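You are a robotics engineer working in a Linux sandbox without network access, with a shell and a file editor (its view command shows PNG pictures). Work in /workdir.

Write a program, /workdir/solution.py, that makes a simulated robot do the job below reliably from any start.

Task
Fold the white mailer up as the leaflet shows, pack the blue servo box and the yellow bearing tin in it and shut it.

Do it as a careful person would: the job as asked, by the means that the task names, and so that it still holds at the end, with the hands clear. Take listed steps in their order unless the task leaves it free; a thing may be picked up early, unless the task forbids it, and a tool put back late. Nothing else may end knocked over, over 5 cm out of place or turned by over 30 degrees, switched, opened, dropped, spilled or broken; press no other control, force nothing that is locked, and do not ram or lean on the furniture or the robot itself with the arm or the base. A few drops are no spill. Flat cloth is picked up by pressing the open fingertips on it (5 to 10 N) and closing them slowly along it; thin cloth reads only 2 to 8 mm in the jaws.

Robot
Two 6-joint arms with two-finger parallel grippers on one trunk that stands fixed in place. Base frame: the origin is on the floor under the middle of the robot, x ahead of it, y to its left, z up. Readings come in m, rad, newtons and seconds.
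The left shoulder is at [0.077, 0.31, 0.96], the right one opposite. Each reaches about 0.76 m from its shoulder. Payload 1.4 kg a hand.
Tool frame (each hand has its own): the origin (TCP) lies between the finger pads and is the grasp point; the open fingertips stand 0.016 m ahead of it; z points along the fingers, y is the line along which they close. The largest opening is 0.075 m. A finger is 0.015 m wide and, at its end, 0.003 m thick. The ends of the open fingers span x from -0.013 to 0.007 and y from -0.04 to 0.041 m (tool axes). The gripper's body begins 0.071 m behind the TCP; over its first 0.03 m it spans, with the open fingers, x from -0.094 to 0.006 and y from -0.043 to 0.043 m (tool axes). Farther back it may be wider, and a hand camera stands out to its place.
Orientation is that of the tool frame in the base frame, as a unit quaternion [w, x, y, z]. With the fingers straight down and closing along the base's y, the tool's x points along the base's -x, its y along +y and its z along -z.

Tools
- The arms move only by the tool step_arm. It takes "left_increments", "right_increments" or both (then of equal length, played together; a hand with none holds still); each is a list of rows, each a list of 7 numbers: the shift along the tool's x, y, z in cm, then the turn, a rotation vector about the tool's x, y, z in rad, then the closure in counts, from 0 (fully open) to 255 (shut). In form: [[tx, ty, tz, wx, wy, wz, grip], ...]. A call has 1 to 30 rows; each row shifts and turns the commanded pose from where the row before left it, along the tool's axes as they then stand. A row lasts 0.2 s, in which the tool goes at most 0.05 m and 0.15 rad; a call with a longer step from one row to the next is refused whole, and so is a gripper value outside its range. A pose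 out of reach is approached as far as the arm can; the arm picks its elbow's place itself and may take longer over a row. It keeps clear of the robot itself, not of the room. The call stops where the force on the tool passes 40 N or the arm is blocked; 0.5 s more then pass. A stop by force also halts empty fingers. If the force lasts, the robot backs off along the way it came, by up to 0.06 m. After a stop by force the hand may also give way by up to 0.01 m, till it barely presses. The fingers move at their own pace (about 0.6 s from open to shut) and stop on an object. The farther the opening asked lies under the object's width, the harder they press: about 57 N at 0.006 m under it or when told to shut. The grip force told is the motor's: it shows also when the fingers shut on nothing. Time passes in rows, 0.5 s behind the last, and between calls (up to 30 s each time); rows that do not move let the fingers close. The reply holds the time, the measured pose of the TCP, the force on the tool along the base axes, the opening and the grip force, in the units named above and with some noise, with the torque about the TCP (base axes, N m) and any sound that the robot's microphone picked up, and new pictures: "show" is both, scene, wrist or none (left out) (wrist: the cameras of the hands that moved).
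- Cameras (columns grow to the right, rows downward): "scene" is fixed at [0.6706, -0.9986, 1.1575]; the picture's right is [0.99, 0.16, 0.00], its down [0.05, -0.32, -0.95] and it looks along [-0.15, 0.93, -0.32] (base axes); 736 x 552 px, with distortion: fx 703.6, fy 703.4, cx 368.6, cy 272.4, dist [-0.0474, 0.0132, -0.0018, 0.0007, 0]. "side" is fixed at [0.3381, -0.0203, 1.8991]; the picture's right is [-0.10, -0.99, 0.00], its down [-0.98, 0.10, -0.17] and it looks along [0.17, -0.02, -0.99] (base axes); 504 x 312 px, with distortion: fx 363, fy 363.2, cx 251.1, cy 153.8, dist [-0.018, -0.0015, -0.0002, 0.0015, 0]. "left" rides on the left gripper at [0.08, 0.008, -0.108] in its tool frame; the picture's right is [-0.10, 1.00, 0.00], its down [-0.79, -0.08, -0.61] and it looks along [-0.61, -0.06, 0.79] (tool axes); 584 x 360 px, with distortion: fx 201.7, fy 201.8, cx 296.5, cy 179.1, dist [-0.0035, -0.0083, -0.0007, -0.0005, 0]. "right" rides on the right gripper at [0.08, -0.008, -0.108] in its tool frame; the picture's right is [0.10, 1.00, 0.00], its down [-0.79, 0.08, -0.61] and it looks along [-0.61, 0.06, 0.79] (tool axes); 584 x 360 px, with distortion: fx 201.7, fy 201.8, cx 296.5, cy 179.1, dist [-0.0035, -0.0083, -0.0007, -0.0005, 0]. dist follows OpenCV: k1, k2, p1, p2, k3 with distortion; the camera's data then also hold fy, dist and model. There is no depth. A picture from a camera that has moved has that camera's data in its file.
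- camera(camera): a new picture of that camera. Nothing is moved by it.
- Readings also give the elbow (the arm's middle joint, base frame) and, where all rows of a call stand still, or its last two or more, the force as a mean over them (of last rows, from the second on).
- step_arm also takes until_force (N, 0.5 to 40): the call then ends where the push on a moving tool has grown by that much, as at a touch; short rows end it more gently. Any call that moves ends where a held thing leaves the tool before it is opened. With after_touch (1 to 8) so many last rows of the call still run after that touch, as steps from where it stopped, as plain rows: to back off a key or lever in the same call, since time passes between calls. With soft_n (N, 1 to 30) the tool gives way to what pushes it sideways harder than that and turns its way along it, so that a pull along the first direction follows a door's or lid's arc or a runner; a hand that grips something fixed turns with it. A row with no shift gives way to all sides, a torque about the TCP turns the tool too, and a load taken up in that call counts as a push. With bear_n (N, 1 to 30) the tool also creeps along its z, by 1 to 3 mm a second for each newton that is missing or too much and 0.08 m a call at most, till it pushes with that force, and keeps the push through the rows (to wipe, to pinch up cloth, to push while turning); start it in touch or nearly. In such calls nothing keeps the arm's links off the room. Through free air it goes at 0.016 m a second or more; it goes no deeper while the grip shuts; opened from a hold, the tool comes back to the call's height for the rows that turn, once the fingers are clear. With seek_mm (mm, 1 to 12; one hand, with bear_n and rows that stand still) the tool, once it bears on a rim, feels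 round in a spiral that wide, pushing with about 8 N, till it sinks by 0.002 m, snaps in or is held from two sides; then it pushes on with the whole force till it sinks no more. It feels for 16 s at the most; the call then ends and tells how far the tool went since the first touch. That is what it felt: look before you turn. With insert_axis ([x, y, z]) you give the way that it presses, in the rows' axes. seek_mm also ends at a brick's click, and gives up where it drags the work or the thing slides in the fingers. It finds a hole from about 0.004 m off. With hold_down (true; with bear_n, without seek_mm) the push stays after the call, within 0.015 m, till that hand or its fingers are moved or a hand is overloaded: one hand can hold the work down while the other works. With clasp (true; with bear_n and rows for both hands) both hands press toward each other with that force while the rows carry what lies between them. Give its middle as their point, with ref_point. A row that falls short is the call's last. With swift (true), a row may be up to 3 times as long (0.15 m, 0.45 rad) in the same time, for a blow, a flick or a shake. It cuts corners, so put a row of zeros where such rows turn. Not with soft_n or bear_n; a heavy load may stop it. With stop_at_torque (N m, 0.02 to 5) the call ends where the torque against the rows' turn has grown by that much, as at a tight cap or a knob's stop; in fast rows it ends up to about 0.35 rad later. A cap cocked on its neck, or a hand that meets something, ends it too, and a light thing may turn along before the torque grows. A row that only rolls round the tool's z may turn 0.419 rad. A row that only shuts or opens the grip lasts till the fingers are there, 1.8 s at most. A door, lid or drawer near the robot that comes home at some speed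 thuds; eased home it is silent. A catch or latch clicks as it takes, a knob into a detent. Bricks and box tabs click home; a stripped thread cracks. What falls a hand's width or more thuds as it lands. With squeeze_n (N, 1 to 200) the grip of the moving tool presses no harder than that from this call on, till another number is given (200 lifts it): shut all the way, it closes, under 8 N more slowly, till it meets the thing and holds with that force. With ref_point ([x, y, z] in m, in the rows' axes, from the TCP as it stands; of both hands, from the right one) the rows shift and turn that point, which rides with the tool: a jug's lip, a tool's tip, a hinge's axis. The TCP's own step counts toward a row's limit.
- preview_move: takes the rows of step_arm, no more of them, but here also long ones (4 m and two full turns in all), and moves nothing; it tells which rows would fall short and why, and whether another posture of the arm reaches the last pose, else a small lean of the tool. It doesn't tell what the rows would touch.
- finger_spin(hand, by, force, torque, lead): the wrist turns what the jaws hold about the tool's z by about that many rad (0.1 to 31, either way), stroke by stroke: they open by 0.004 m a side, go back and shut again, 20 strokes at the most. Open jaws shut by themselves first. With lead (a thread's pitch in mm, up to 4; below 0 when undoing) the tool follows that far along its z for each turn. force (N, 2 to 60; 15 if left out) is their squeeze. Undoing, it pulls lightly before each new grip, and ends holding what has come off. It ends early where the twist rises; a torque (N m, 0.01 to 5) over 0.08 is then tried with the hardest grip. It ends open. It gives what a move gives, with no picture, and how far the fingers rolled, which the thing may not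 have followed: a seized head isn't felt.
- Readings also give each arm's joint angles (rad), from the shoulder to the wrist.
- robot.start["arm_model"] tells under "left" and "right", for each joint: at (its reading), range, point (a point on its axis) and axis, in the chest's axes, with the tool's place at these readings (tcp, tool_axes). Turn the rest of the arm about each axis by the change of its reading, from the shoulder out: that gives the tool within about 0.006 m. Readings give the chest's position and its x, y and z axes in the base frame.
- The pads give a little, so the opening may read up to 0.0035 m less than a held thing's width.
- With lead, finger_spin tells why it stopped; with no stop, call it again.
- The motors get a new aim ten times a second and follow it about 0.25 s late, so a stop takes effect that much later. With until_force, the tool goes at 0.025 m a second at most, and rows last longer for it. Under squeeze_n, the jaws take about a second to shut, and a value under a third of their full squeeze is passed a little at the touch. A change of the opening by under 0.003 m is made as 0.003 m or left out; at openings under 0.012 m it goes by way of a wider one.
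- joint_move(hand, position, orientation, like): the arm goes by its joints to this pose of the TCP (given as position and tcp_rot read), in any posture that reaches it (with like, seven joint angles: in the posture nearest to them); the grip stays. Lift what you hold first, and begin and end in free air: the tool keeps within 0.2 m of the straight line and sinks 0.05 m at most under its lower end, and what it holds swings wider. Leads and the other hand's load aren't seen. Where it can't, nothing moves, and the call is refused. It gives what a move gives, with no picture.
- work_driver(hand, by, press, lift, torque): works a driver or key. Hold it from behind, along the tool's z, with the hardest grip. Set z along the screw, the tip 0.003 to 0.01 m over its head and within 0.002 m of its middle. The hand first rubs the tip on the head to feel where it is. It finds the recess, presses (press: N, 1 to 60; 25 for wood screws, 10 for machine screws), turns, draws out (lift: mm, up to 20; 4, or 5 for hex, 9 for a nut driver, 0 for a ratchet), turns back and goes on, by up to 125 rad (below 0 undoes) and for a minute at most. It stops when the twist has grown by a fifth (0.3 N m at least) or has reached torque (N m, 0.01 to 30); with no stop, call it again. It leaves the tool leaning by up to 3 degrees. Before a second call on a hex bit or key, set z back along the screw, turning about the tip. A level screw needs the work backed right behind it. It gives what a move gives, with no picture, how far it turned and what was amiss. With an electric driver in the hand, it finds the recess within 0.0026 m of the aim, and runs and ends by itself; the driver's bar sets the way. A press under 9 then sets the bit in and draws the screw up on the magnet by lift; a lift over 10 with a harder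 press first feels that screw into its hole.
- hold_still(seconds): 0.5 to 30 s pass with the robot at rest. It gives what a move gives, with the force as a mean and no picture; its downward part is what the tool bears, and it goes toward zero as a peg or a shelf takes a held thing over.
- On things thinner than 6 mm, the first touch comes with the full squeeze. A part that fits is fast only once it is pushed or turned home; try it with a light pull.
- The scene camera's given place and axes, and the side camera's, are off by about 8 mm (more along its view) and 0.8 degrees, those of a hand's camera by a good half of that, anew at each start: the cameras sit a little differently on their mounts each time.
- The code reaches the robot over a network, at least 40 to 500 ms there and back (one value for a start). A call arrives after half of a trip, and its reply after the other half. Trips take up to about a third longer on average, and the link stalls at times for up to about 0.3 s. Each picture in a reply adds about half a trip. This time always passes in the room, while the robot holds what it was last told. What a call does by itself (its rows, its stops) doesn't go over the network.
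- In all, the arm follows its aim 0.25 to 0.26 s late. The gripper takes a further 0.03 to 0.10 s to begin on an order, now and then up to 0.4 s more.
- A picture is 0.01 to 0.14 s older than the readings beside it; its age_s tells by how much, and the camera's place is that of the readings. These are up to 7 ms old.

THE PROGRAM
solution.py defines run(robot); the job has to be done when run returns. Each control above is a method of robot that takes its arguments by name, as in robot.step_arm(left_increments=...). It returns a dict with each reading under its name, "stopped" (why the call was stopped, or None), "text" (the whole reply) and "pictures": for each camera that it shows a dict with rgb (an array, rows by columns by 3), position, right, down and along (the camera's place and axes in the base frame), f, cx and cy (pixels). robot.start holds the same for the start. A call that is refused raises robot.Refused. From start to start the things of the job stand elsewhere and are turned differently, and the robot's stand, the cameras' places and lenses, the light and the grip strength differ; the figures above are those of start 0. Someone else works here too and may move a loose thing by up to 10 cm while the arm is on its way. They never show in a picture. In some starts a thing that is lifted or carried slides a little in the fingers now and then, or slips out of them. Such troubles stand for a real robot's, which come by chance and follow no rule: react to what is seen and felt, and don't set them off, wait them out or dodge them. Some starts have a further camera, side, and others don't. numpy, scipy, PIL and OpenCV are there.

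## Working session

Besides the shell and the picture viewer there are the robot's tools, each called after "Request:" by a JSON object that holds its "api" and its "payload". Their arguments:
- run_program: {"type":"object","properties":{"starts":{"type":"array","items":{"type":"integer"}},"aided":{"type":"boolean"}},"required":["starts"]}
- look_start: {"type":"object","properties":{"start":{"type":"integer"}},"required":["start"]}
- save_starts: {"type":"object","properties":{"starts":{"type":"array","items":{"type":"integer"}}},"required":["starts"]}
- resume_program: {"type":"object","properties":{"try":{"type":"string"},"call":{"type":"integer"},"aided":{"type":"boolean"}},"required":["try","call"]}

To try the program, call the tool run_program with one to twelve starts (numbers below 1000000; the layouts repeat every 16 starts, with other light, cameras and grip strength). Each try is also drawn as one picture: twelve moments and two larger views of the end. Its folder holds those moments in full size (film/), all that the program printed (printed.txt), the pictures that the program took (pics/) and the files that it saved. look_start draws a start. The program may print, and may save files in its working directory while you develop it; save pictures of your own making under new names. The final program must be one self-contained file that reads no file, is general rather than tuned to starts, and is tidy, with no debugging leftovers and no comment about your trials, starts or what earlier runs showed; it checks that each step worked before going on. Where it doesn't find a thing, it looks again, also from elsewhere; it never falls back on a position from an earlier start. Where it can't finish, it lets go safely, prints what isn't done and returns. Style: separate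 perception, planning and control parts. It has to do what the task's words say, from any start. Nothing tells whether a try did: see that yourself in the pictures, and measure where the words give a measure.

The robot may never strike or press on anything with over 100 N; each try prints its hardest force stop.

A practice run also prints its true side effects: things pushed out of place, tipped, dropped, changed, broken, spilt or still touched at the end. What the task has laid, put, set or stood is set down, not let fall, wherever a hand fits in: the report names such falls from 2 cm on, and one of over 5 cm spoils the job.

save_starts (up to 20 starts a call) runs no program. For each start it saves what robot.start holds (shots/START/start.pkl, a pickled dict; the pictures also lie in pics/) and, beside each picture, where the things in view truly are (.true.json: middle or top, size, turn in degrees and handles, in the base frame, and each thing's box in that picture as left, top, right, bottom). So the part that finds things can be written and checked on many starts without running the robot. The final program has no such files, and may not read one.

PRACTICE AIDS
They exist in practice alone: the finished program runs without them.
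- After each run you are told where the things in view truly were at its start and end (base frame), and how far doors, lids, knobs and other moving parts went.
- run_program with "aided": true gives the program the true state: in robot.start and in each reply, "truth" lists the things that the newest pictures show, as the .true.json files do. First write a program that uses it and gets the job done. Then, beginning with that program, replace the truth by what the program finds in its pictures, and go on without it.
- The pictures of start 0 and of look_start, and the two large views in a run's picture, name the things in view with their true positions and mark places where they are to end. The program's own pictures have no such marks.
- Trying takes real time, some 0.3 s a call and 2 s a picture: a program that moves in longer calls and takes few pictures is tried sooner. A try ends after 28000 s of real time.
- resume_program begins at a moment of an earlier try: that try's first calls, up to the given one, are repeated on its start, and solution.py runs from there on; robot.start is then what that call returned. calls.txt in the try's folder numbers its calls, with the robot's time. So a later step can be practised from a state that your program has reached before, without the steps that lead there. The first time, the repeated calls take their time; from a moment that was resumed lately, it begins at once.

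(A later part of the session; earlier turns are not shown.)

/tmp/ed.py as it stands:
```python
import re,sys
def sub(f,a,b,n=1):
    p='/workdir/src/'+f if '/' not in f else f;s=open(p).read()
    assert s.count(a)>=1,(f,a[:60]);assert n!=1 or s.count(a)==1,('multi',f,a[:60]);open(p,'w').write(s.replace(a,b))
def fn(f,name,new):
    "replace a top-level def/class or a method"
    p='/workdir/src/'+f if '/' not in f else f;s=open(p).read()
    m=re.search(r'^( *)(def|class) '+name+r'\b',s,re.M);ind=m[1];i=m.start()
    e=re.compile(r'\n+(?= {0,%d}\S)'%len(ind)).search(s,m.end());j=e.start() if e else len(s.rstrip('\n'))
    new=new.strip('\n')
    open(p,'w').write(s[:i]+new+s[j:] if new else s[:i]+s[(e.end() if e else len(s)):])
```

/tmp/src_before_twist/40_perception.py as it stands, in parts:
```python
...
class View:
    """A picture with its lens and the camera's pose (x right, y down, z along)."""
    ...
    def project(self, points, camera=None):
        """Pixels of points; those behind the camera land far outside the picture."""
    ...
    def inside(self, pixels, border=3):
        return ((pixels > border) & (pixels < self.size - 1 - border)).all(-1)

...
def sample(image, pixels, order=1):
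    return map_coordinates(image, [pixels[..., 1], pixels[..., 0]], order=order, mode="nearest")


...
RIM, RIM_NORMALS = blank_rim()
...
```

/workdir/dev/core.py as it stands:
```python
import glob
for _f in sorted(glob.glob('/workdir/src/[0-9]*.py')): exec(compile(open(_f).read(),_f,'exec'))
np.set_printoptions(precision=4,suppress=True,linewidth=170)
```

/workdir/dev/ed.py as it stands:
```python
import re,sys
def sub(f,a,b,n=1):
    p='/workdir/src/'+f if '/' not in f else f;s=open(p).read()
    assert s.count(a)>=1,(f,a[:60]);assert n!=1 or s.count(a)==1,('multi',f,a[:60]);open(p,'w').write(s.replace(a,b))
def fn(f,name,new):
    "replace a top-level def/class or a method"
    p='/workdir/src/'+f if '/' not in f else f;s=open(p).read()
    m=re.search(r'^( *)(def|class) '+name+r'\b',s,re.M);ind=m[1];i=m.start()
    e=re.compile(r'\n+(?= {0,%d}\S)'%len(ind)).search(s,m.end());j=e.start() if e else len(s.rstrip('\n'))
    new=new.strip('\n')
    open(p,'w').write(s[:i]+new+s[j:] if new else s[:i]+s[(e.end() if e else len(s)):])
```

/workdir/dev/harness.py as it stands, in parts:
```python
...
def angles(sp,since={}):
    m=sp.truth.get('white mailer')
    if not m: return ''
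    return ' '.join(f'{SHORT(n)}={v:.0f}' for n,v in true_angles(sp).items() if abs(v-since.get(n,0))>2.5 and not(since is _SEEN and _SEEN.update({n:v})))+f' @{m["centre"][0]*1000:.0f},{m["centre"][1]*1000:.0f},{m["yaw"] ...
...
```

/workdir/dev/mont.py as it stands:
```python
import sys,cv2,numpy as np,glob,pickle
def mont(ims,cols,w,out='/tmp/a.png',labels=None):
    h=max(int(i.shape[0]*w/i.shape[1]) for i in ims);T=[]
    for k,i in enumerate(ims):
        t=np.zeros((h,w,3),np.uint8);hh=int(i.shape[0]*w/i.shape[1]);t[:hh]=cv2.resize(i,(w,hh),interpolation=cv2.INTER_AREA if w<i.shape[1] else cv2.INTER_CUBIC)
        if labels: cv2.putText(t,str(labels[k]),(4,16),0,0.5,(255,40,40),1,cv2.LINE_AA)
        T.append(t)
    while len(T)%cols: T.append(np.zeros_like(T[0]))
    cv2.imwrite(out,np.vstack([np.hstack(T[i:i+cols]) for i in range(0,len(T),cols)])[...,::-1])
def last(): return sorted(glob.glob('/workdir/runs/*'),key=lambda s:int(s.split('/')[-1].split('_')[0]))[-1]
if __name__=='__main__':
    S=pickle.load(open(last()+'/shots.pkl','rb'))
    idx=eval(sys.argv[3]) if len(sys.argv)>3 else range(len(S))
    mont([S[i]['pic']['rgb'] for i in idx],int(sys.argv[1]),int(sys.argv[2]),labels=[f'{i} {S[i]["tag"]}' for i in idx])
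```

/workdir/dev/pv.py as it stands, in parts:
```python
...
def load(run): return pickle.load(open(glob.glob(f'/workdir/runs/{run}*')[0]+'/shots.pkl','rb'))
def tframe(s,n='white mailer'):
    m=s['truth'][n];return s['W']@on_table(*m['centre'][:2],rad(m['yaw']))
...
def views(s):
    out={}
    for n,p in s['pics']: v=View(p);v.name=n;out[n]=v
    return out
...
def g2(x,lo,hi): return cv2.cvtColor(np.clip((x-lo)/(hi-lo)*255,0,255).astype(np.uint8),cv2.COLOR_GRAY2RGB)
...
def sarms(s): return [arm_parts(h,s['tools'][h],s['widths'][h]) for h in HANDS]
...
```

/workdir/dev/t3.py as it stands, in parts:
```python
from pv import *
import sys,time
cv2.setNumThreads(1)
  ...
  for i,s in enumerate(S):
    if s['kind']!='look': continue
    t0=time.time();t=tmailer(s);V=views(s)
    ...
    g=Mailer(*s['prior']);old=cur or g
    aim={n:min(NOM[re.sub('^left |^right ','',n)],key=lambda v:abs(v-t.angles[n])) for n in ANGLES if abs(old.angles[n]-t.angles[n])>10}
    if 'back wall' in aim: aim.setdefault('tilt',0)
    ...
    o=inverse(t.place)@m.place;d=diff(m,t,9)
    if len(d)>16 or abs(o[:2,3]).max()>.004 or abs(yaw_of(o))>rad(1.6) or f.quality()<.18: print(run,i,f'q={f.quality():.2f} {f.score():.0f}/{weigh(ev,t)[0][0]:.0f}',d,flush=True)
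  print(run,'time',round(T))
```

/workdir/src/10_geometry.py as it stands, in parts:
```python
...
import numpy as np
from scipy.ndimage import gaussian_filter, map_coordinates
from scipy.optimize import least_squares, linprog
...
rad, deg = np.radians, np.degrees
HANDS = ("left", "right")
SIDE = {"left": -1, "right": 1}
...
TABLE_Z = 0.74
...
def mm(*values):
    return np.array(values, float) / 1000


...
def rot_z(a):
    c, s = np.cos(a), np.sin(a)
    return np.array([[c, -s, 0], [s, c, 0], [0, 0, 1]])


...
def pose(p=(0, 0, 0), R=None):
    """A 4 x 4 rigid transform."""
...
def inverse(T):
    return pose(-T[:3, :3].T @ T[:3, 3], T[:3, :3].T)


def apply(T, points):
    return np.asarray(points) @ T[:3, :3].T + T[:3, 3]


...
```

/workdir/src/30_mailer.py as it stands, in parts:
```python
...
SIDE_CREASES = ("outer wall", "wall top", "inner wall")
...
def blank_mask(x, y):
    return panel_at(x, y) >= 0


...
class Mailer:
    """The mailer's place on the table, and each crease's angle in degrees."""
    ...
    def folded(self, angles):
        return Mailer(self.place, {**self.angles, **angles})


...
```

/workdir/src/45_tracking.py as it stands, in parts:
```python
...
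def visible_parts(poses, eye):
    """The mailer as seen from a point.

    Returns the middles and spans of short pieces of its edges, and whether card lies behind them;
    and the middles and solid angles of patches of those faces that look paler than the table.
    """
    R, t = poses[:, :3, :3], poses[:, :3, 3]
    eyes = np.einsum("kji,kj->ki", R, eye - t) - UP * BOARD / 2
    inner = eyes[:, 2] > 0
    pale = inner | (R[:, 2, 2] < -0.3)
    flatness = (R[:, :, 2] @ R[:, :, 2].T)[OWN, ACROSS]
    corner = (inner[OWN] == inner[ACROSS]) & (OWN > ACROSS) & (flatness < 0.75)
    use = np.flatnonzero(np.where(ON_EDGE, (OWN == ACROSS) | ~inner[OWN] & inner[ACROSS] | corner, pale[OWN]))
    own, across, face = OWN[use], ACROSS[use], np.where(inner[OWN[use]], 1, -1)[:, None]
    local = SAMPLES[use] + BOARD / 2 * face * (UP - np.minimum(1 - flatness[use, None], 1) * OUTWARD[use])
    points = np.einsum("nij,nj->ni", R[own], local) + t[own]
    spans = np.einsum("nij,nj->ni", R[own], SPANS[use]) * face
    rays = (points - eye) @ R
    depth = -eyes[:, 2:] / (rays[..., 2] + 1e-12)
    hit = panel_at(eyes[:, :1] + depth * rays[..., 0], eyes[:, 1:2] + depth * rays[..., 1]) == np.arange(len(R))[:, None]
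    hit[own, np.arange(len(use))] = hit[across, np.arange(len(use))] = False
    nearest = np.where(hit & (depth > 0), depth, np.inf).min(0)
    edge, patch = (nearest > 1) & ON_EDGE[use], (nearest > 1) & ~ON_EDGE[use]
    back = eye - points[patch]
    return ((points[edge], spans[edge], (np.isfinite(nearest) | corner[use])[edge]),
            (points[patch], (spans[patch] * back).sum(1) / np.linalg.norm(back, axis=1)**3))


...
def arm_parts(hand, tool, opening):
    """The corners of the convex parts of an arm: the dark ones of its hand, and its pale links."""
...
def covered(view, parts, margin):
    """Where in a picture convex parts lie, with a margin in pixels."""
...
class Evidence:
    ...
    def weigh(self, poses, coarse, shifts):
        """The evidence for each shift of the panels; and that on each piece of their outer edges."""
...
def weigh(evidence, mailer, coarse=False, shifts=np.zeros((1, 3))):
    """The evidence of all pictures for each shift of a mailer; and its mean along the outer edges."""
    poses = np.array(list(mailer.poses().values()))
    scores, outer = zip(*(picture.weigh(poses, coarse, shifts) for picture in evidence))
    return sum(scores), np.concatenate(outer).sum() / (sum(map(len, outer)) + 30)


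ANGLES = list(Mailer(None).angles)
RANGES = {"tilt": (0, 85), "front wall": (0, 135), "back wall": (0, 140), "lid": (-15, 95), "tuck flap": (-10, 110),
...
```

View /tmp/a.png

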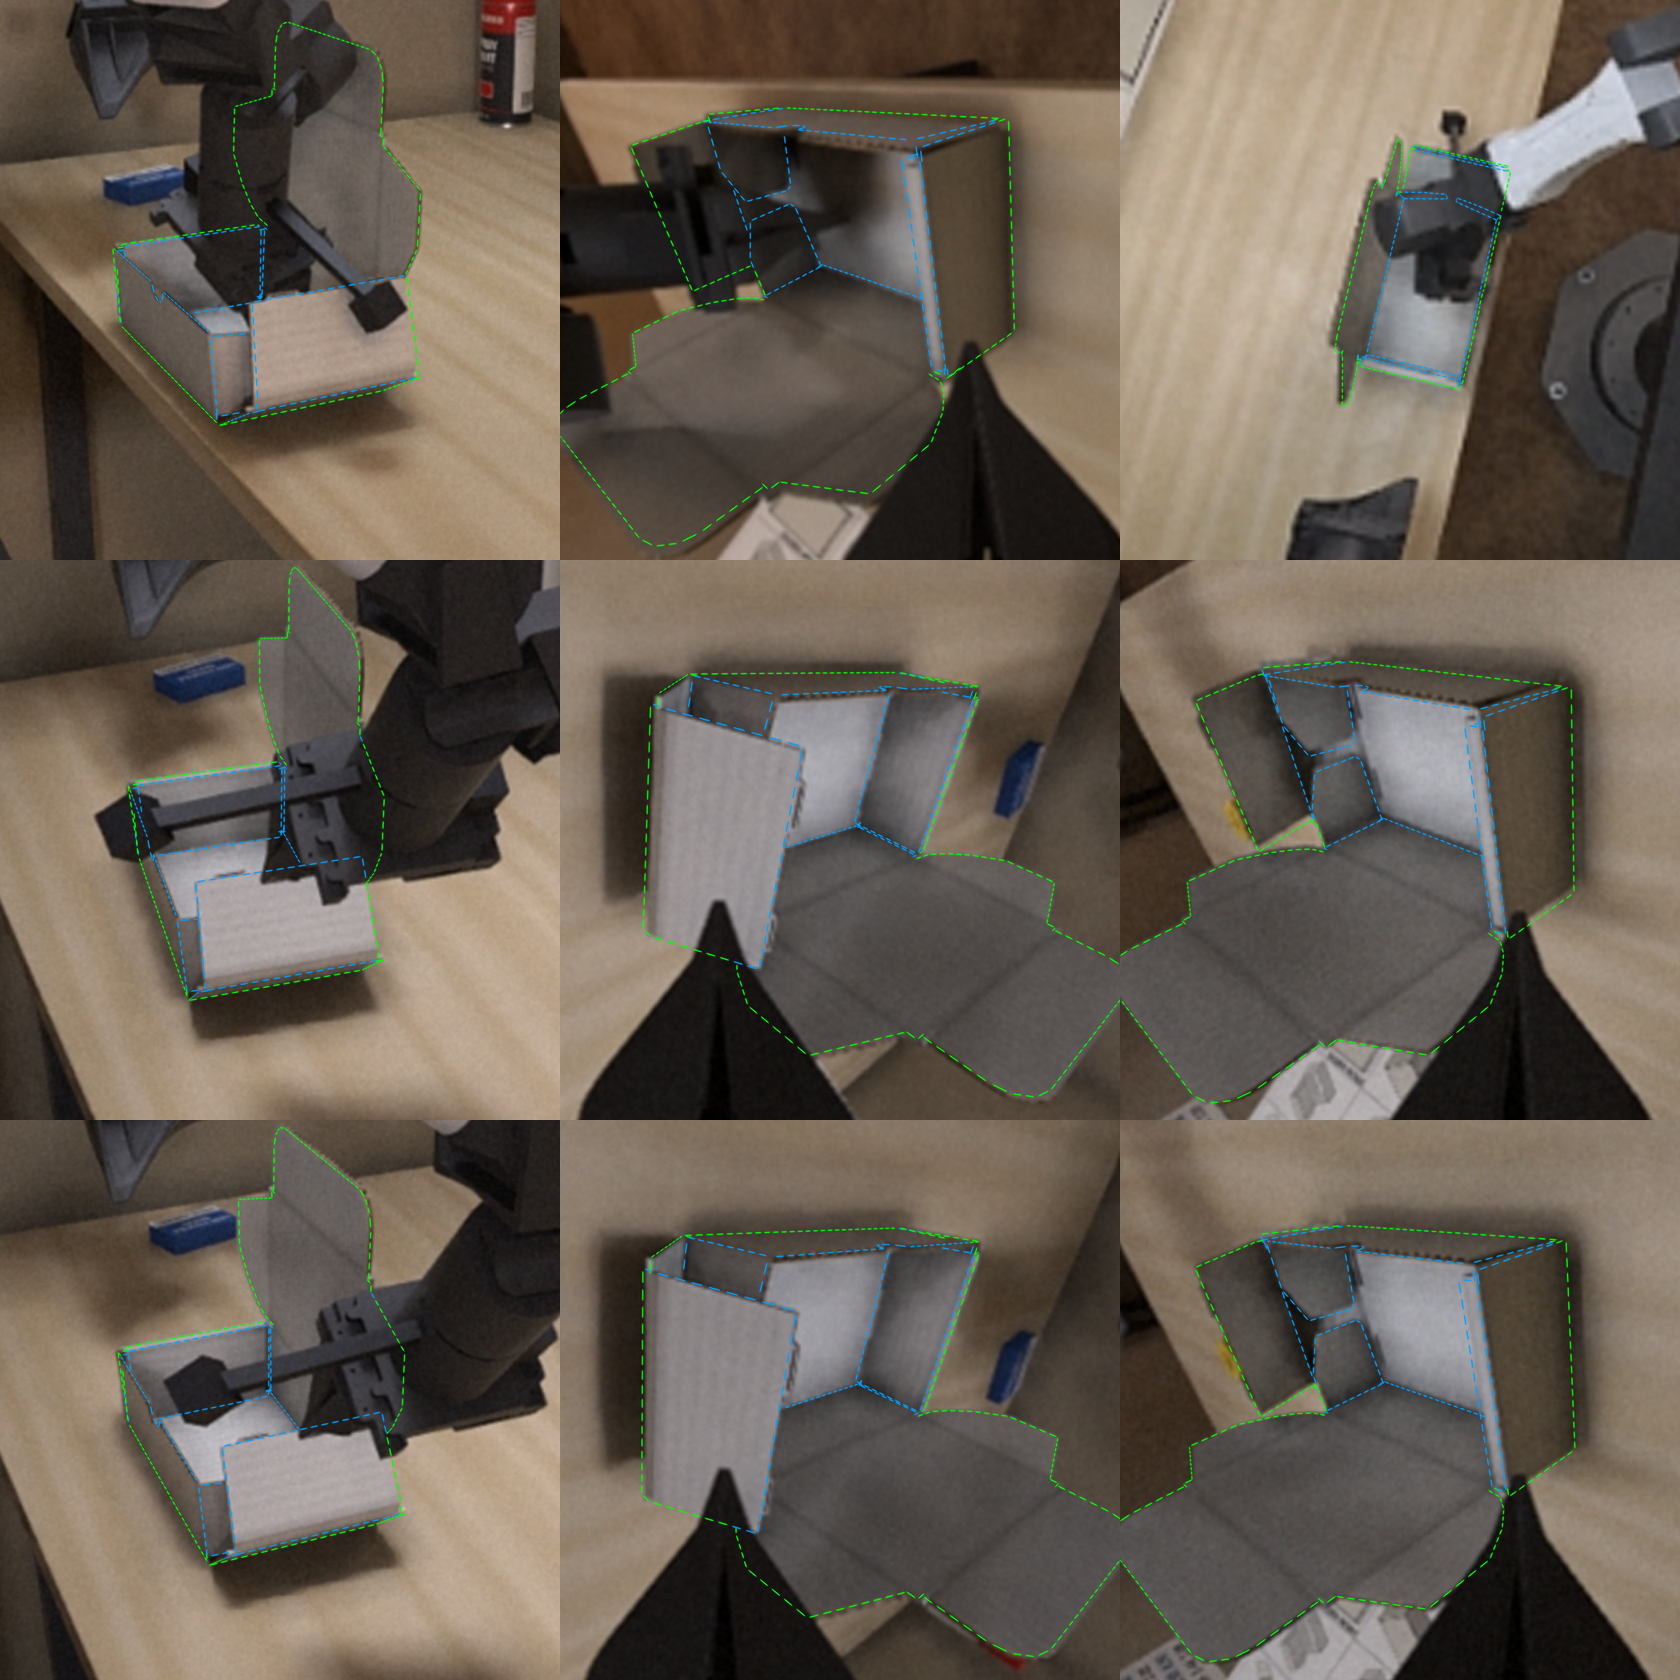

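```bash
cd /workdir/dev; python3 - <<'E'
from ed import *
sub('45_tracking.py','''(np.isfinite(nearest) | corner[use])[edge]),''','''(np.isfinite(nearest) | corner[use] | ~pale[own])[edge]),''')
sub('45_tracking.py','and whether card lies behind them;','and whether their contrast may\n    go either way;')
p='/workdir/src/45_tracking.py';s=open(p).read()
s=s.replace('on_card','either_way')
a=s.index('ANGLES = ')
s=s[:a]+'''# A state is the shift (mm) and turn (degrees) from a guess's place, and the angles.
STATE = ["x", "y", "yaw", *Mailer(None).angles]
RANGES = {"tilt": (0, 85), "front wall": (0, 135), "back wall": (0, 140), "lid": (-15, 95), "tuck flap": (-10, 110),
          "front ear": (-50, 130), "back ear": (-50, 130), "lid wing": (-20, 175),
          "outer wall": (0, 95), "wall top": (0, 90), "inner wall": (0, 100)}
LOW, HIGH = np.array([RANGES.get(re.sub("^left |^right ", "", name), (-np.inf, np.inf)) for name in STATE]).T
JOINT_MOVES = [{"y": 1, "back wall": 0.5}, {"y": 1, "back wall": 0.5, "front wall": -1}, {"back wall": 1, "tilt": 1},
               {"back wall": 1, "lid": -1.5}, {"lid": 1, "tuck flap": -2},
               *[{f"{hand} outer wall": 1, f"{hand} {crease}": -1} for hand in HANDS for crease in SIDE_CREASES[1:]]]
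MOVES = np.array([[move.get(name, 0) for name in STATE]
                  for move in [*({name: 0.3 if name == "yaw" else 1} for name in STATE), *JOINT_MOVES]])


def spaced(reach, step):
    return step * np.arange(-round(reach / step), round(reach / step) + 1)


class Fit:
    """The state of the mailer near a guess that the pictures bear out best.

    Each angle may lie about its spread off the guess, and stays if that is zero.
    """

    def __init__(self, evidence, guess, spreads):
        self.evidence, self.place = evidence, guess.place
        self.guess = self.state = np.array([guess.angles.get(name, 0) for name in STATE])
        self.spreads = np.array([spreads.get(name, 10) for name in STATE])

    def mailer(self, state=None):
        x, y, yaw, *angles = self.state if state is None else state
        return Mailer(self.place @ pose(mm(x, y, 0), rot_z(rad(yaw))), dict(zip(STATE[3:], angles)))

    def score(self, coarse, state=None):
        off = ((self.state if state is None else state) - self.guess) / np.maximum(self.spreads, 1)
        return weigh(self.evidence, self.mailer(state), coarse)[0][0] - 12 * np.log1p(off[3:]**2).sum()

    def quality(self):
        return weigh(self.evidence, self.mailer())[1]

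    def slide(self, shifts, turns):
        """Take the best place on a grid of shifts (mm) and turns (degrees)."""
        shifts, mailer = np.array([mm(x, y, 0) for x in shifts for y in shifts]), self.mailer()
        turned = [Mailer(self.place @ pose(R=rot_z(rad(turn))), mailer.angles) for turn in turns]
        scores = np.array([weigh(self.evidence, mailer, True, shifts)[0] for mailer in turned])
        turn, shift = np.unravel_index(scores.argmax(), scores.shape)
        self.place = pose(shifts[shift]) @ turned[turn].place

    def scan(self, coarse, offsets, least_spread=1):
        """Take the best state along one move after the other."""
        for move in MOVES:
            if self.spreads[move != 0].min() >= least_spread:
                tries = self.state + offsets[:, None] * move
                tries = tries[((tries >= np.minimum(LOW, self.state)) & (tries <= np.maximum(HIGH, self.state))).all(1)]
                self.state = max(tries, key=lambda state: self.score(coarse, state))

    def search(self, shifts, turns):
        self.slide(shifts, turns)
        self.scan(True, spaced(120, 5), least_spread=15)
        self.slide(spaced(12, 3), spaced(3, 1.5))
        self.scan(True, spaced(20, 4), least_spread=15)
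        for coarse, reach, step in ((True, 9, 3), (False, 8, 2), (False, 2, 1), (False, 0.7, 0.7)):
            self.scan(coarse, spaced(reach, step))
        return self


def track(evidence, before, aim, fixed=()):
    """The mailer as it is now, or None. It was as before, and an action may have brought some angles to an aim."""
    spreads = {name: 0 if name in fixed else 30 if name in aim else 4 for name in before.angles}
    for hand in HANDS:
        top, inner = f"{hand} wall top", f"{hand} inner wall"
        if top not in aim or inner not in aim:
            spreads[inner if top in aim else top] = 0
    guesses = [before, before.folded(aim)] if aim else [before]
    for shifts, turns in ((spaced(36, 4), spaced(9, 3)), (spaced(130, 6.5), spaced(180, 5))):
        fit = max((Fit(evidence, guess, spreads).search(shifts, turns) for guess in guesses),
                  key=lambda fit: fit.score(True) + fit.score(False))
        if fit.quality() > 0.15:
            return fit
    return fit
'''
open(p,'w').write(s)
E
sed -i 's/for n in ANGLES if/for n in STATE[3:] if/; s/f.score():/f.score(False):/' t3.py
sed -i "s/    if s\['kind'\]!='look': continue/    if s['kind']!='look' or i<int(os.environ.get('I0',0)): continue/; s/import sys,time/import sys,time,os/" t3.py
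export I0=17; timeout 570 python3 t3.py 108_start26 108_start22 102_start16 102_start18 > /tmp/o1 & timeout 570 python3 t3.py 108_start23 108_start25 103_start20 108_start28 >/tmp/o2; wait; cat /tmp/o1 /tmp/o2 | cut -c5-150
```

```text
start26 36 q=0.32 383/340  -0.2 -0.0  0.5 TF=36>74
start26 37 q=0.28 386/313  -1.1 -0.0  0.5 TF=36>74
start26 time 80
start22 time 134
start16 29 q=0.15 175/118  -2.9  0.0 -1.5 
start16 41 q=0.31 430/396  -0.0  0.0 -0.5 TF=88>108
start16 time 110
start18 20 q=0.34 553/550   1.0 -0.0 -0.0 RWT=57>43 RIW=11>27
start18 21 q=0.25 332/257  -1.0  2.0 -0.0 RWT=57>47 RIW=11>24
start18 22 q=0.37 575/561   1.0 -1.0 -0.0 RWT=57>45 RIW=11>22
start18 23 q=0.31 436/384   0.3  1.0 -0.0 RWT=57>46 RIW=11>24
start18 24 q=0.38 528/503   1.0  1.0 -0.0 RWT=57>46 RIW=11>23
start18 25 q=0.26 278/276   0.1  1.2  0.6 LBE=90>80 RIW=11>20
start18 40 q=0.46 807/682  -1.0  1.0  0.7 TF=88>107
start18 time 71
start23 23 q=0.20 215/166   0.0  0.7  0.0 RIW=24>14
start23 29 q=0.31 569/427   1.5  0.4  0.1 LIW=97>46
start23 44 q=0.42 669/590   1.0  0.3  0.0 TF=88>105 LLW=103>135
start23 time 90
start25 25 q=0.31 348/363   0.3  0.1 -0.2 LFE=90>79
start25 time 79
start20 19 q=0.28 285/235   1.1 -5.0 -1.2 
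start20 27 q=0.36 471/353   3.8 -0.5 -0.5 LBE=90>77
start20 39 q=0.33 408/347   0.8 -0.5  0.4 TF=88>103
start20 time 77
start28 time 65
```

```bash
cd /workdir; cat > src/42_table.py <<'E'
class Table:
    """Where the table's top is bare, from pictures of the flat blank on it."""

    CELL, CORNER, SHAPE = 0.005, np.array([0.05, -0.7]), (190, 280)

    def __init__(self, views, blank):
        cells = np.dstack([self.CORNER + self.CELL * np.moveaxis(np.indices(self.SHAPE), 0, -1), np.full(self.SHAPE, TABLE_Z)])
        under = blank_mask(*apply(inverse(blank), cells).T[:2]).T
        off_blank = self.CELL * distance_transform_edt(~under)
        votes, voters = np.zeros(self.SHAPE), np.zeros(self.SHAPE)
        for view in views:
            pixels = view.project(cells)
            pale, grey = sample(view.paleness, pixels), sample(view.grey, pixels)
            seen = view.inside(pixels) & (sample(view.own_hand(), pixels, 0) == 0)
            beside = seen & (off_blank > 0.01) & (off_blank < 0.06) & (cells[..., 0] > 0.36) & (cells[..., 0] < 0.6)
            if beside.sum() > 100:
                pale, grey = pale - np.median(pale[beside]), grey / np.percentile(grey[beside], 70)
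                wooden = (pale > -0.2) & (pale < 0.12) & (grey > 0.5) | (abs(pale) > 0.55) & (grey > 0.25)
                back = view.pose[:3, 3] - cells
                weight = seen * back[..., 2] / np.linalg.norm(back, axis=2)**2
                votes, voters = votes + weight * wooden, voters + weight
        self.share = votes / (voters + 1e-6)
        bare = ((self.share > 0.5) | (off_blank < 0.008) & (cells[..., 0] > 0.36)).astype(np.uint8)
        bare = cv2.morphologyEx(bare, cv2.MORPH_CLOSE, np.ones((3, 3), np.uint8))
        self.rooms = self.CELL * (distance_transform_edt(bare) - distance_transform_edt(1 - bare))

    def room(self, points):
        """How far these points lie from the table's edge and from what stands on it; below zero, beyond."""
        cells = (np.asarray(points)[..., :2] - self.CORNER) / self.CELL
        return sample(self.rooms, np.atleast_2d(cells)[..., ::-1]).reshape(cells.shape[:-1])


E
cd dev; python3 - <<'E'
from ed import *
sub('10_geometry.py','import gaussian_filter','import distance_transform_edt, gaussian_filter')
sub('42_table.py','view.own_hand()','view.hidden')
E
cat > t4.py <<'E'
from pv import *
ims=[]
for run in '101_start0 101_start12 101_start2 101_start3 101_start5 101_start8 102_start19 102_start23 103_start20 108_start22 108_start25 108_start26'.split():
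    s=load(run)[0];V=[View(p) for _,p in s['pics']]
    for v,(n,_) in zip(V,s['pics']):
        v.hidden=np.zeros(v.grey.shape,np.uint8)
        if n in HANDS:
            import numpy as np
            seat=pose(mm(80,0,-108),np.array([[-0.10*-SIDE[n],1,0],[-0.79,.08*SIDE[n],-.61],[-.61,.06*SIDE[n],.79]]).T)
            arms=[arm_parts(n,v.pose@inverse(seat),.075)];v.hidden=covered(v,arms[0][0][:3],10)
        else: v.hidden=covered(v,sum([sum(a,[]) for a in sarms(s)],[]),5)
    T=Table(V,s['place']);im=g2(T.share,0,1);im[abs(T.rooms)<.006]=(255,0,0)
    p=((apply(s['place'],RIM)[:,:2]-T.CORNER)/T.CELL).astype(int);im[p[:,0],p[:,1]]=(0,200,0)
    ims.append(im[::-1,::-1]);xs=np.arange(.05,1,.005);r=T.room(np.c_[xs,0*xs]);print(run,xs[r>0][[0,-1]],end=';')
mont(ims,4,450)
E
python3 t4.py
```

```text
101_start0 [0.345 0.82 ];101_start12 [0.26 0.73];101_start2 [0.235 0.69 ];101_start3 [0.365 0.715];101_start5 [0.365 0.725];101_start8 [0.19 0.66];102_start19 [0.365 0.715];102_start23 [0.14 0.61];103_start20 [0.245 0.73 ];108_start22 [0.245 0.725];108_start25 [0.365 0.73 ];108_start26 [0.3  0.78];
```

View /tmp/a.png

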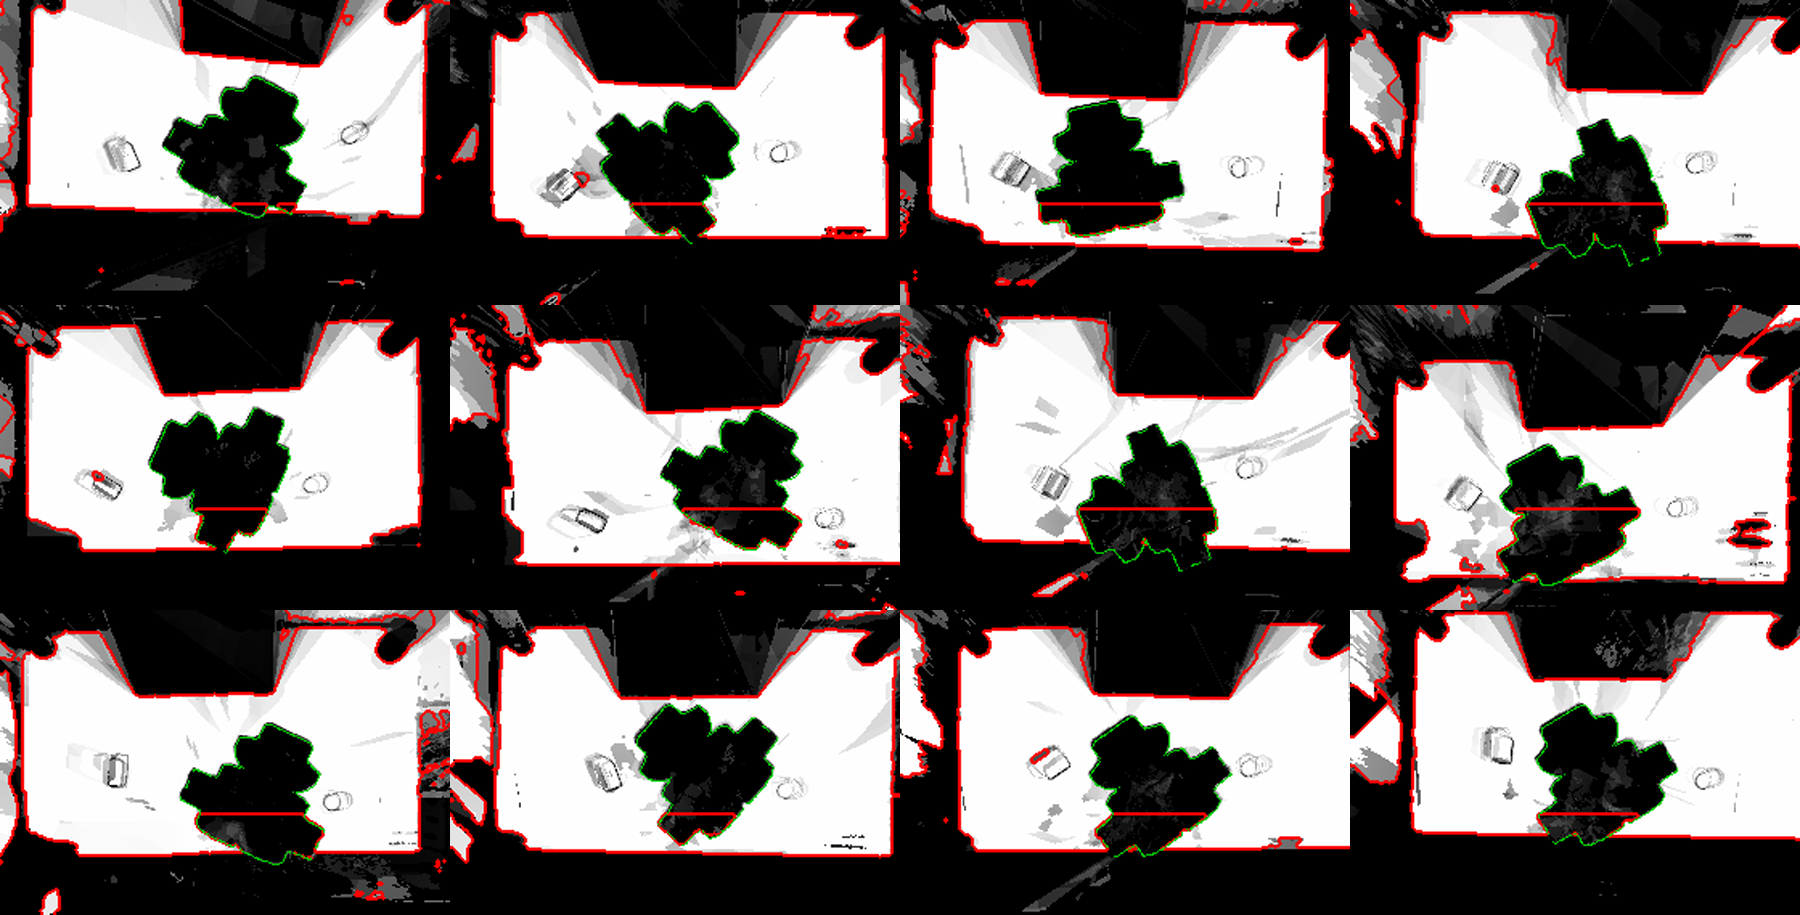

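```bash
cd /workdir/dev; cat > t5.py <<'E'
from pv import *
ims=[]
for run in '108_start26 108_start23 102_start16'.split():
    for s in load(run):
        if s['kind']=='thing' and len(s['pics'])==1 or s['kind']=='look' and s['tag'].endswith(('#324','#354')):
            for n,v in views(s).items():
                if n not in HANDS: continue
                th=s.get('thing','blue servo box');T=tframe(s,th)
                g=np.stack(np.meshgrid(np.linspace(-.06,.06,180),np.linspace(.06,-.06,180)),-1);P=apply(T,np.dstack([g,np.full((180,180),.02 if 'blue' in th else .016)]))
                px=v.project(P).astype(np.float32);ims.append(cv2.remap(v.rgb,px[...,0],px[...,1],cv2.INTER_CUBIC))
                if len(ims)%6==1: ims.append(cv2.resize(v.rgb[:,112:472],(180,180)))
mont(ims[:24],8,200)
E
python3 t5.py
```

```text
(no output)
```

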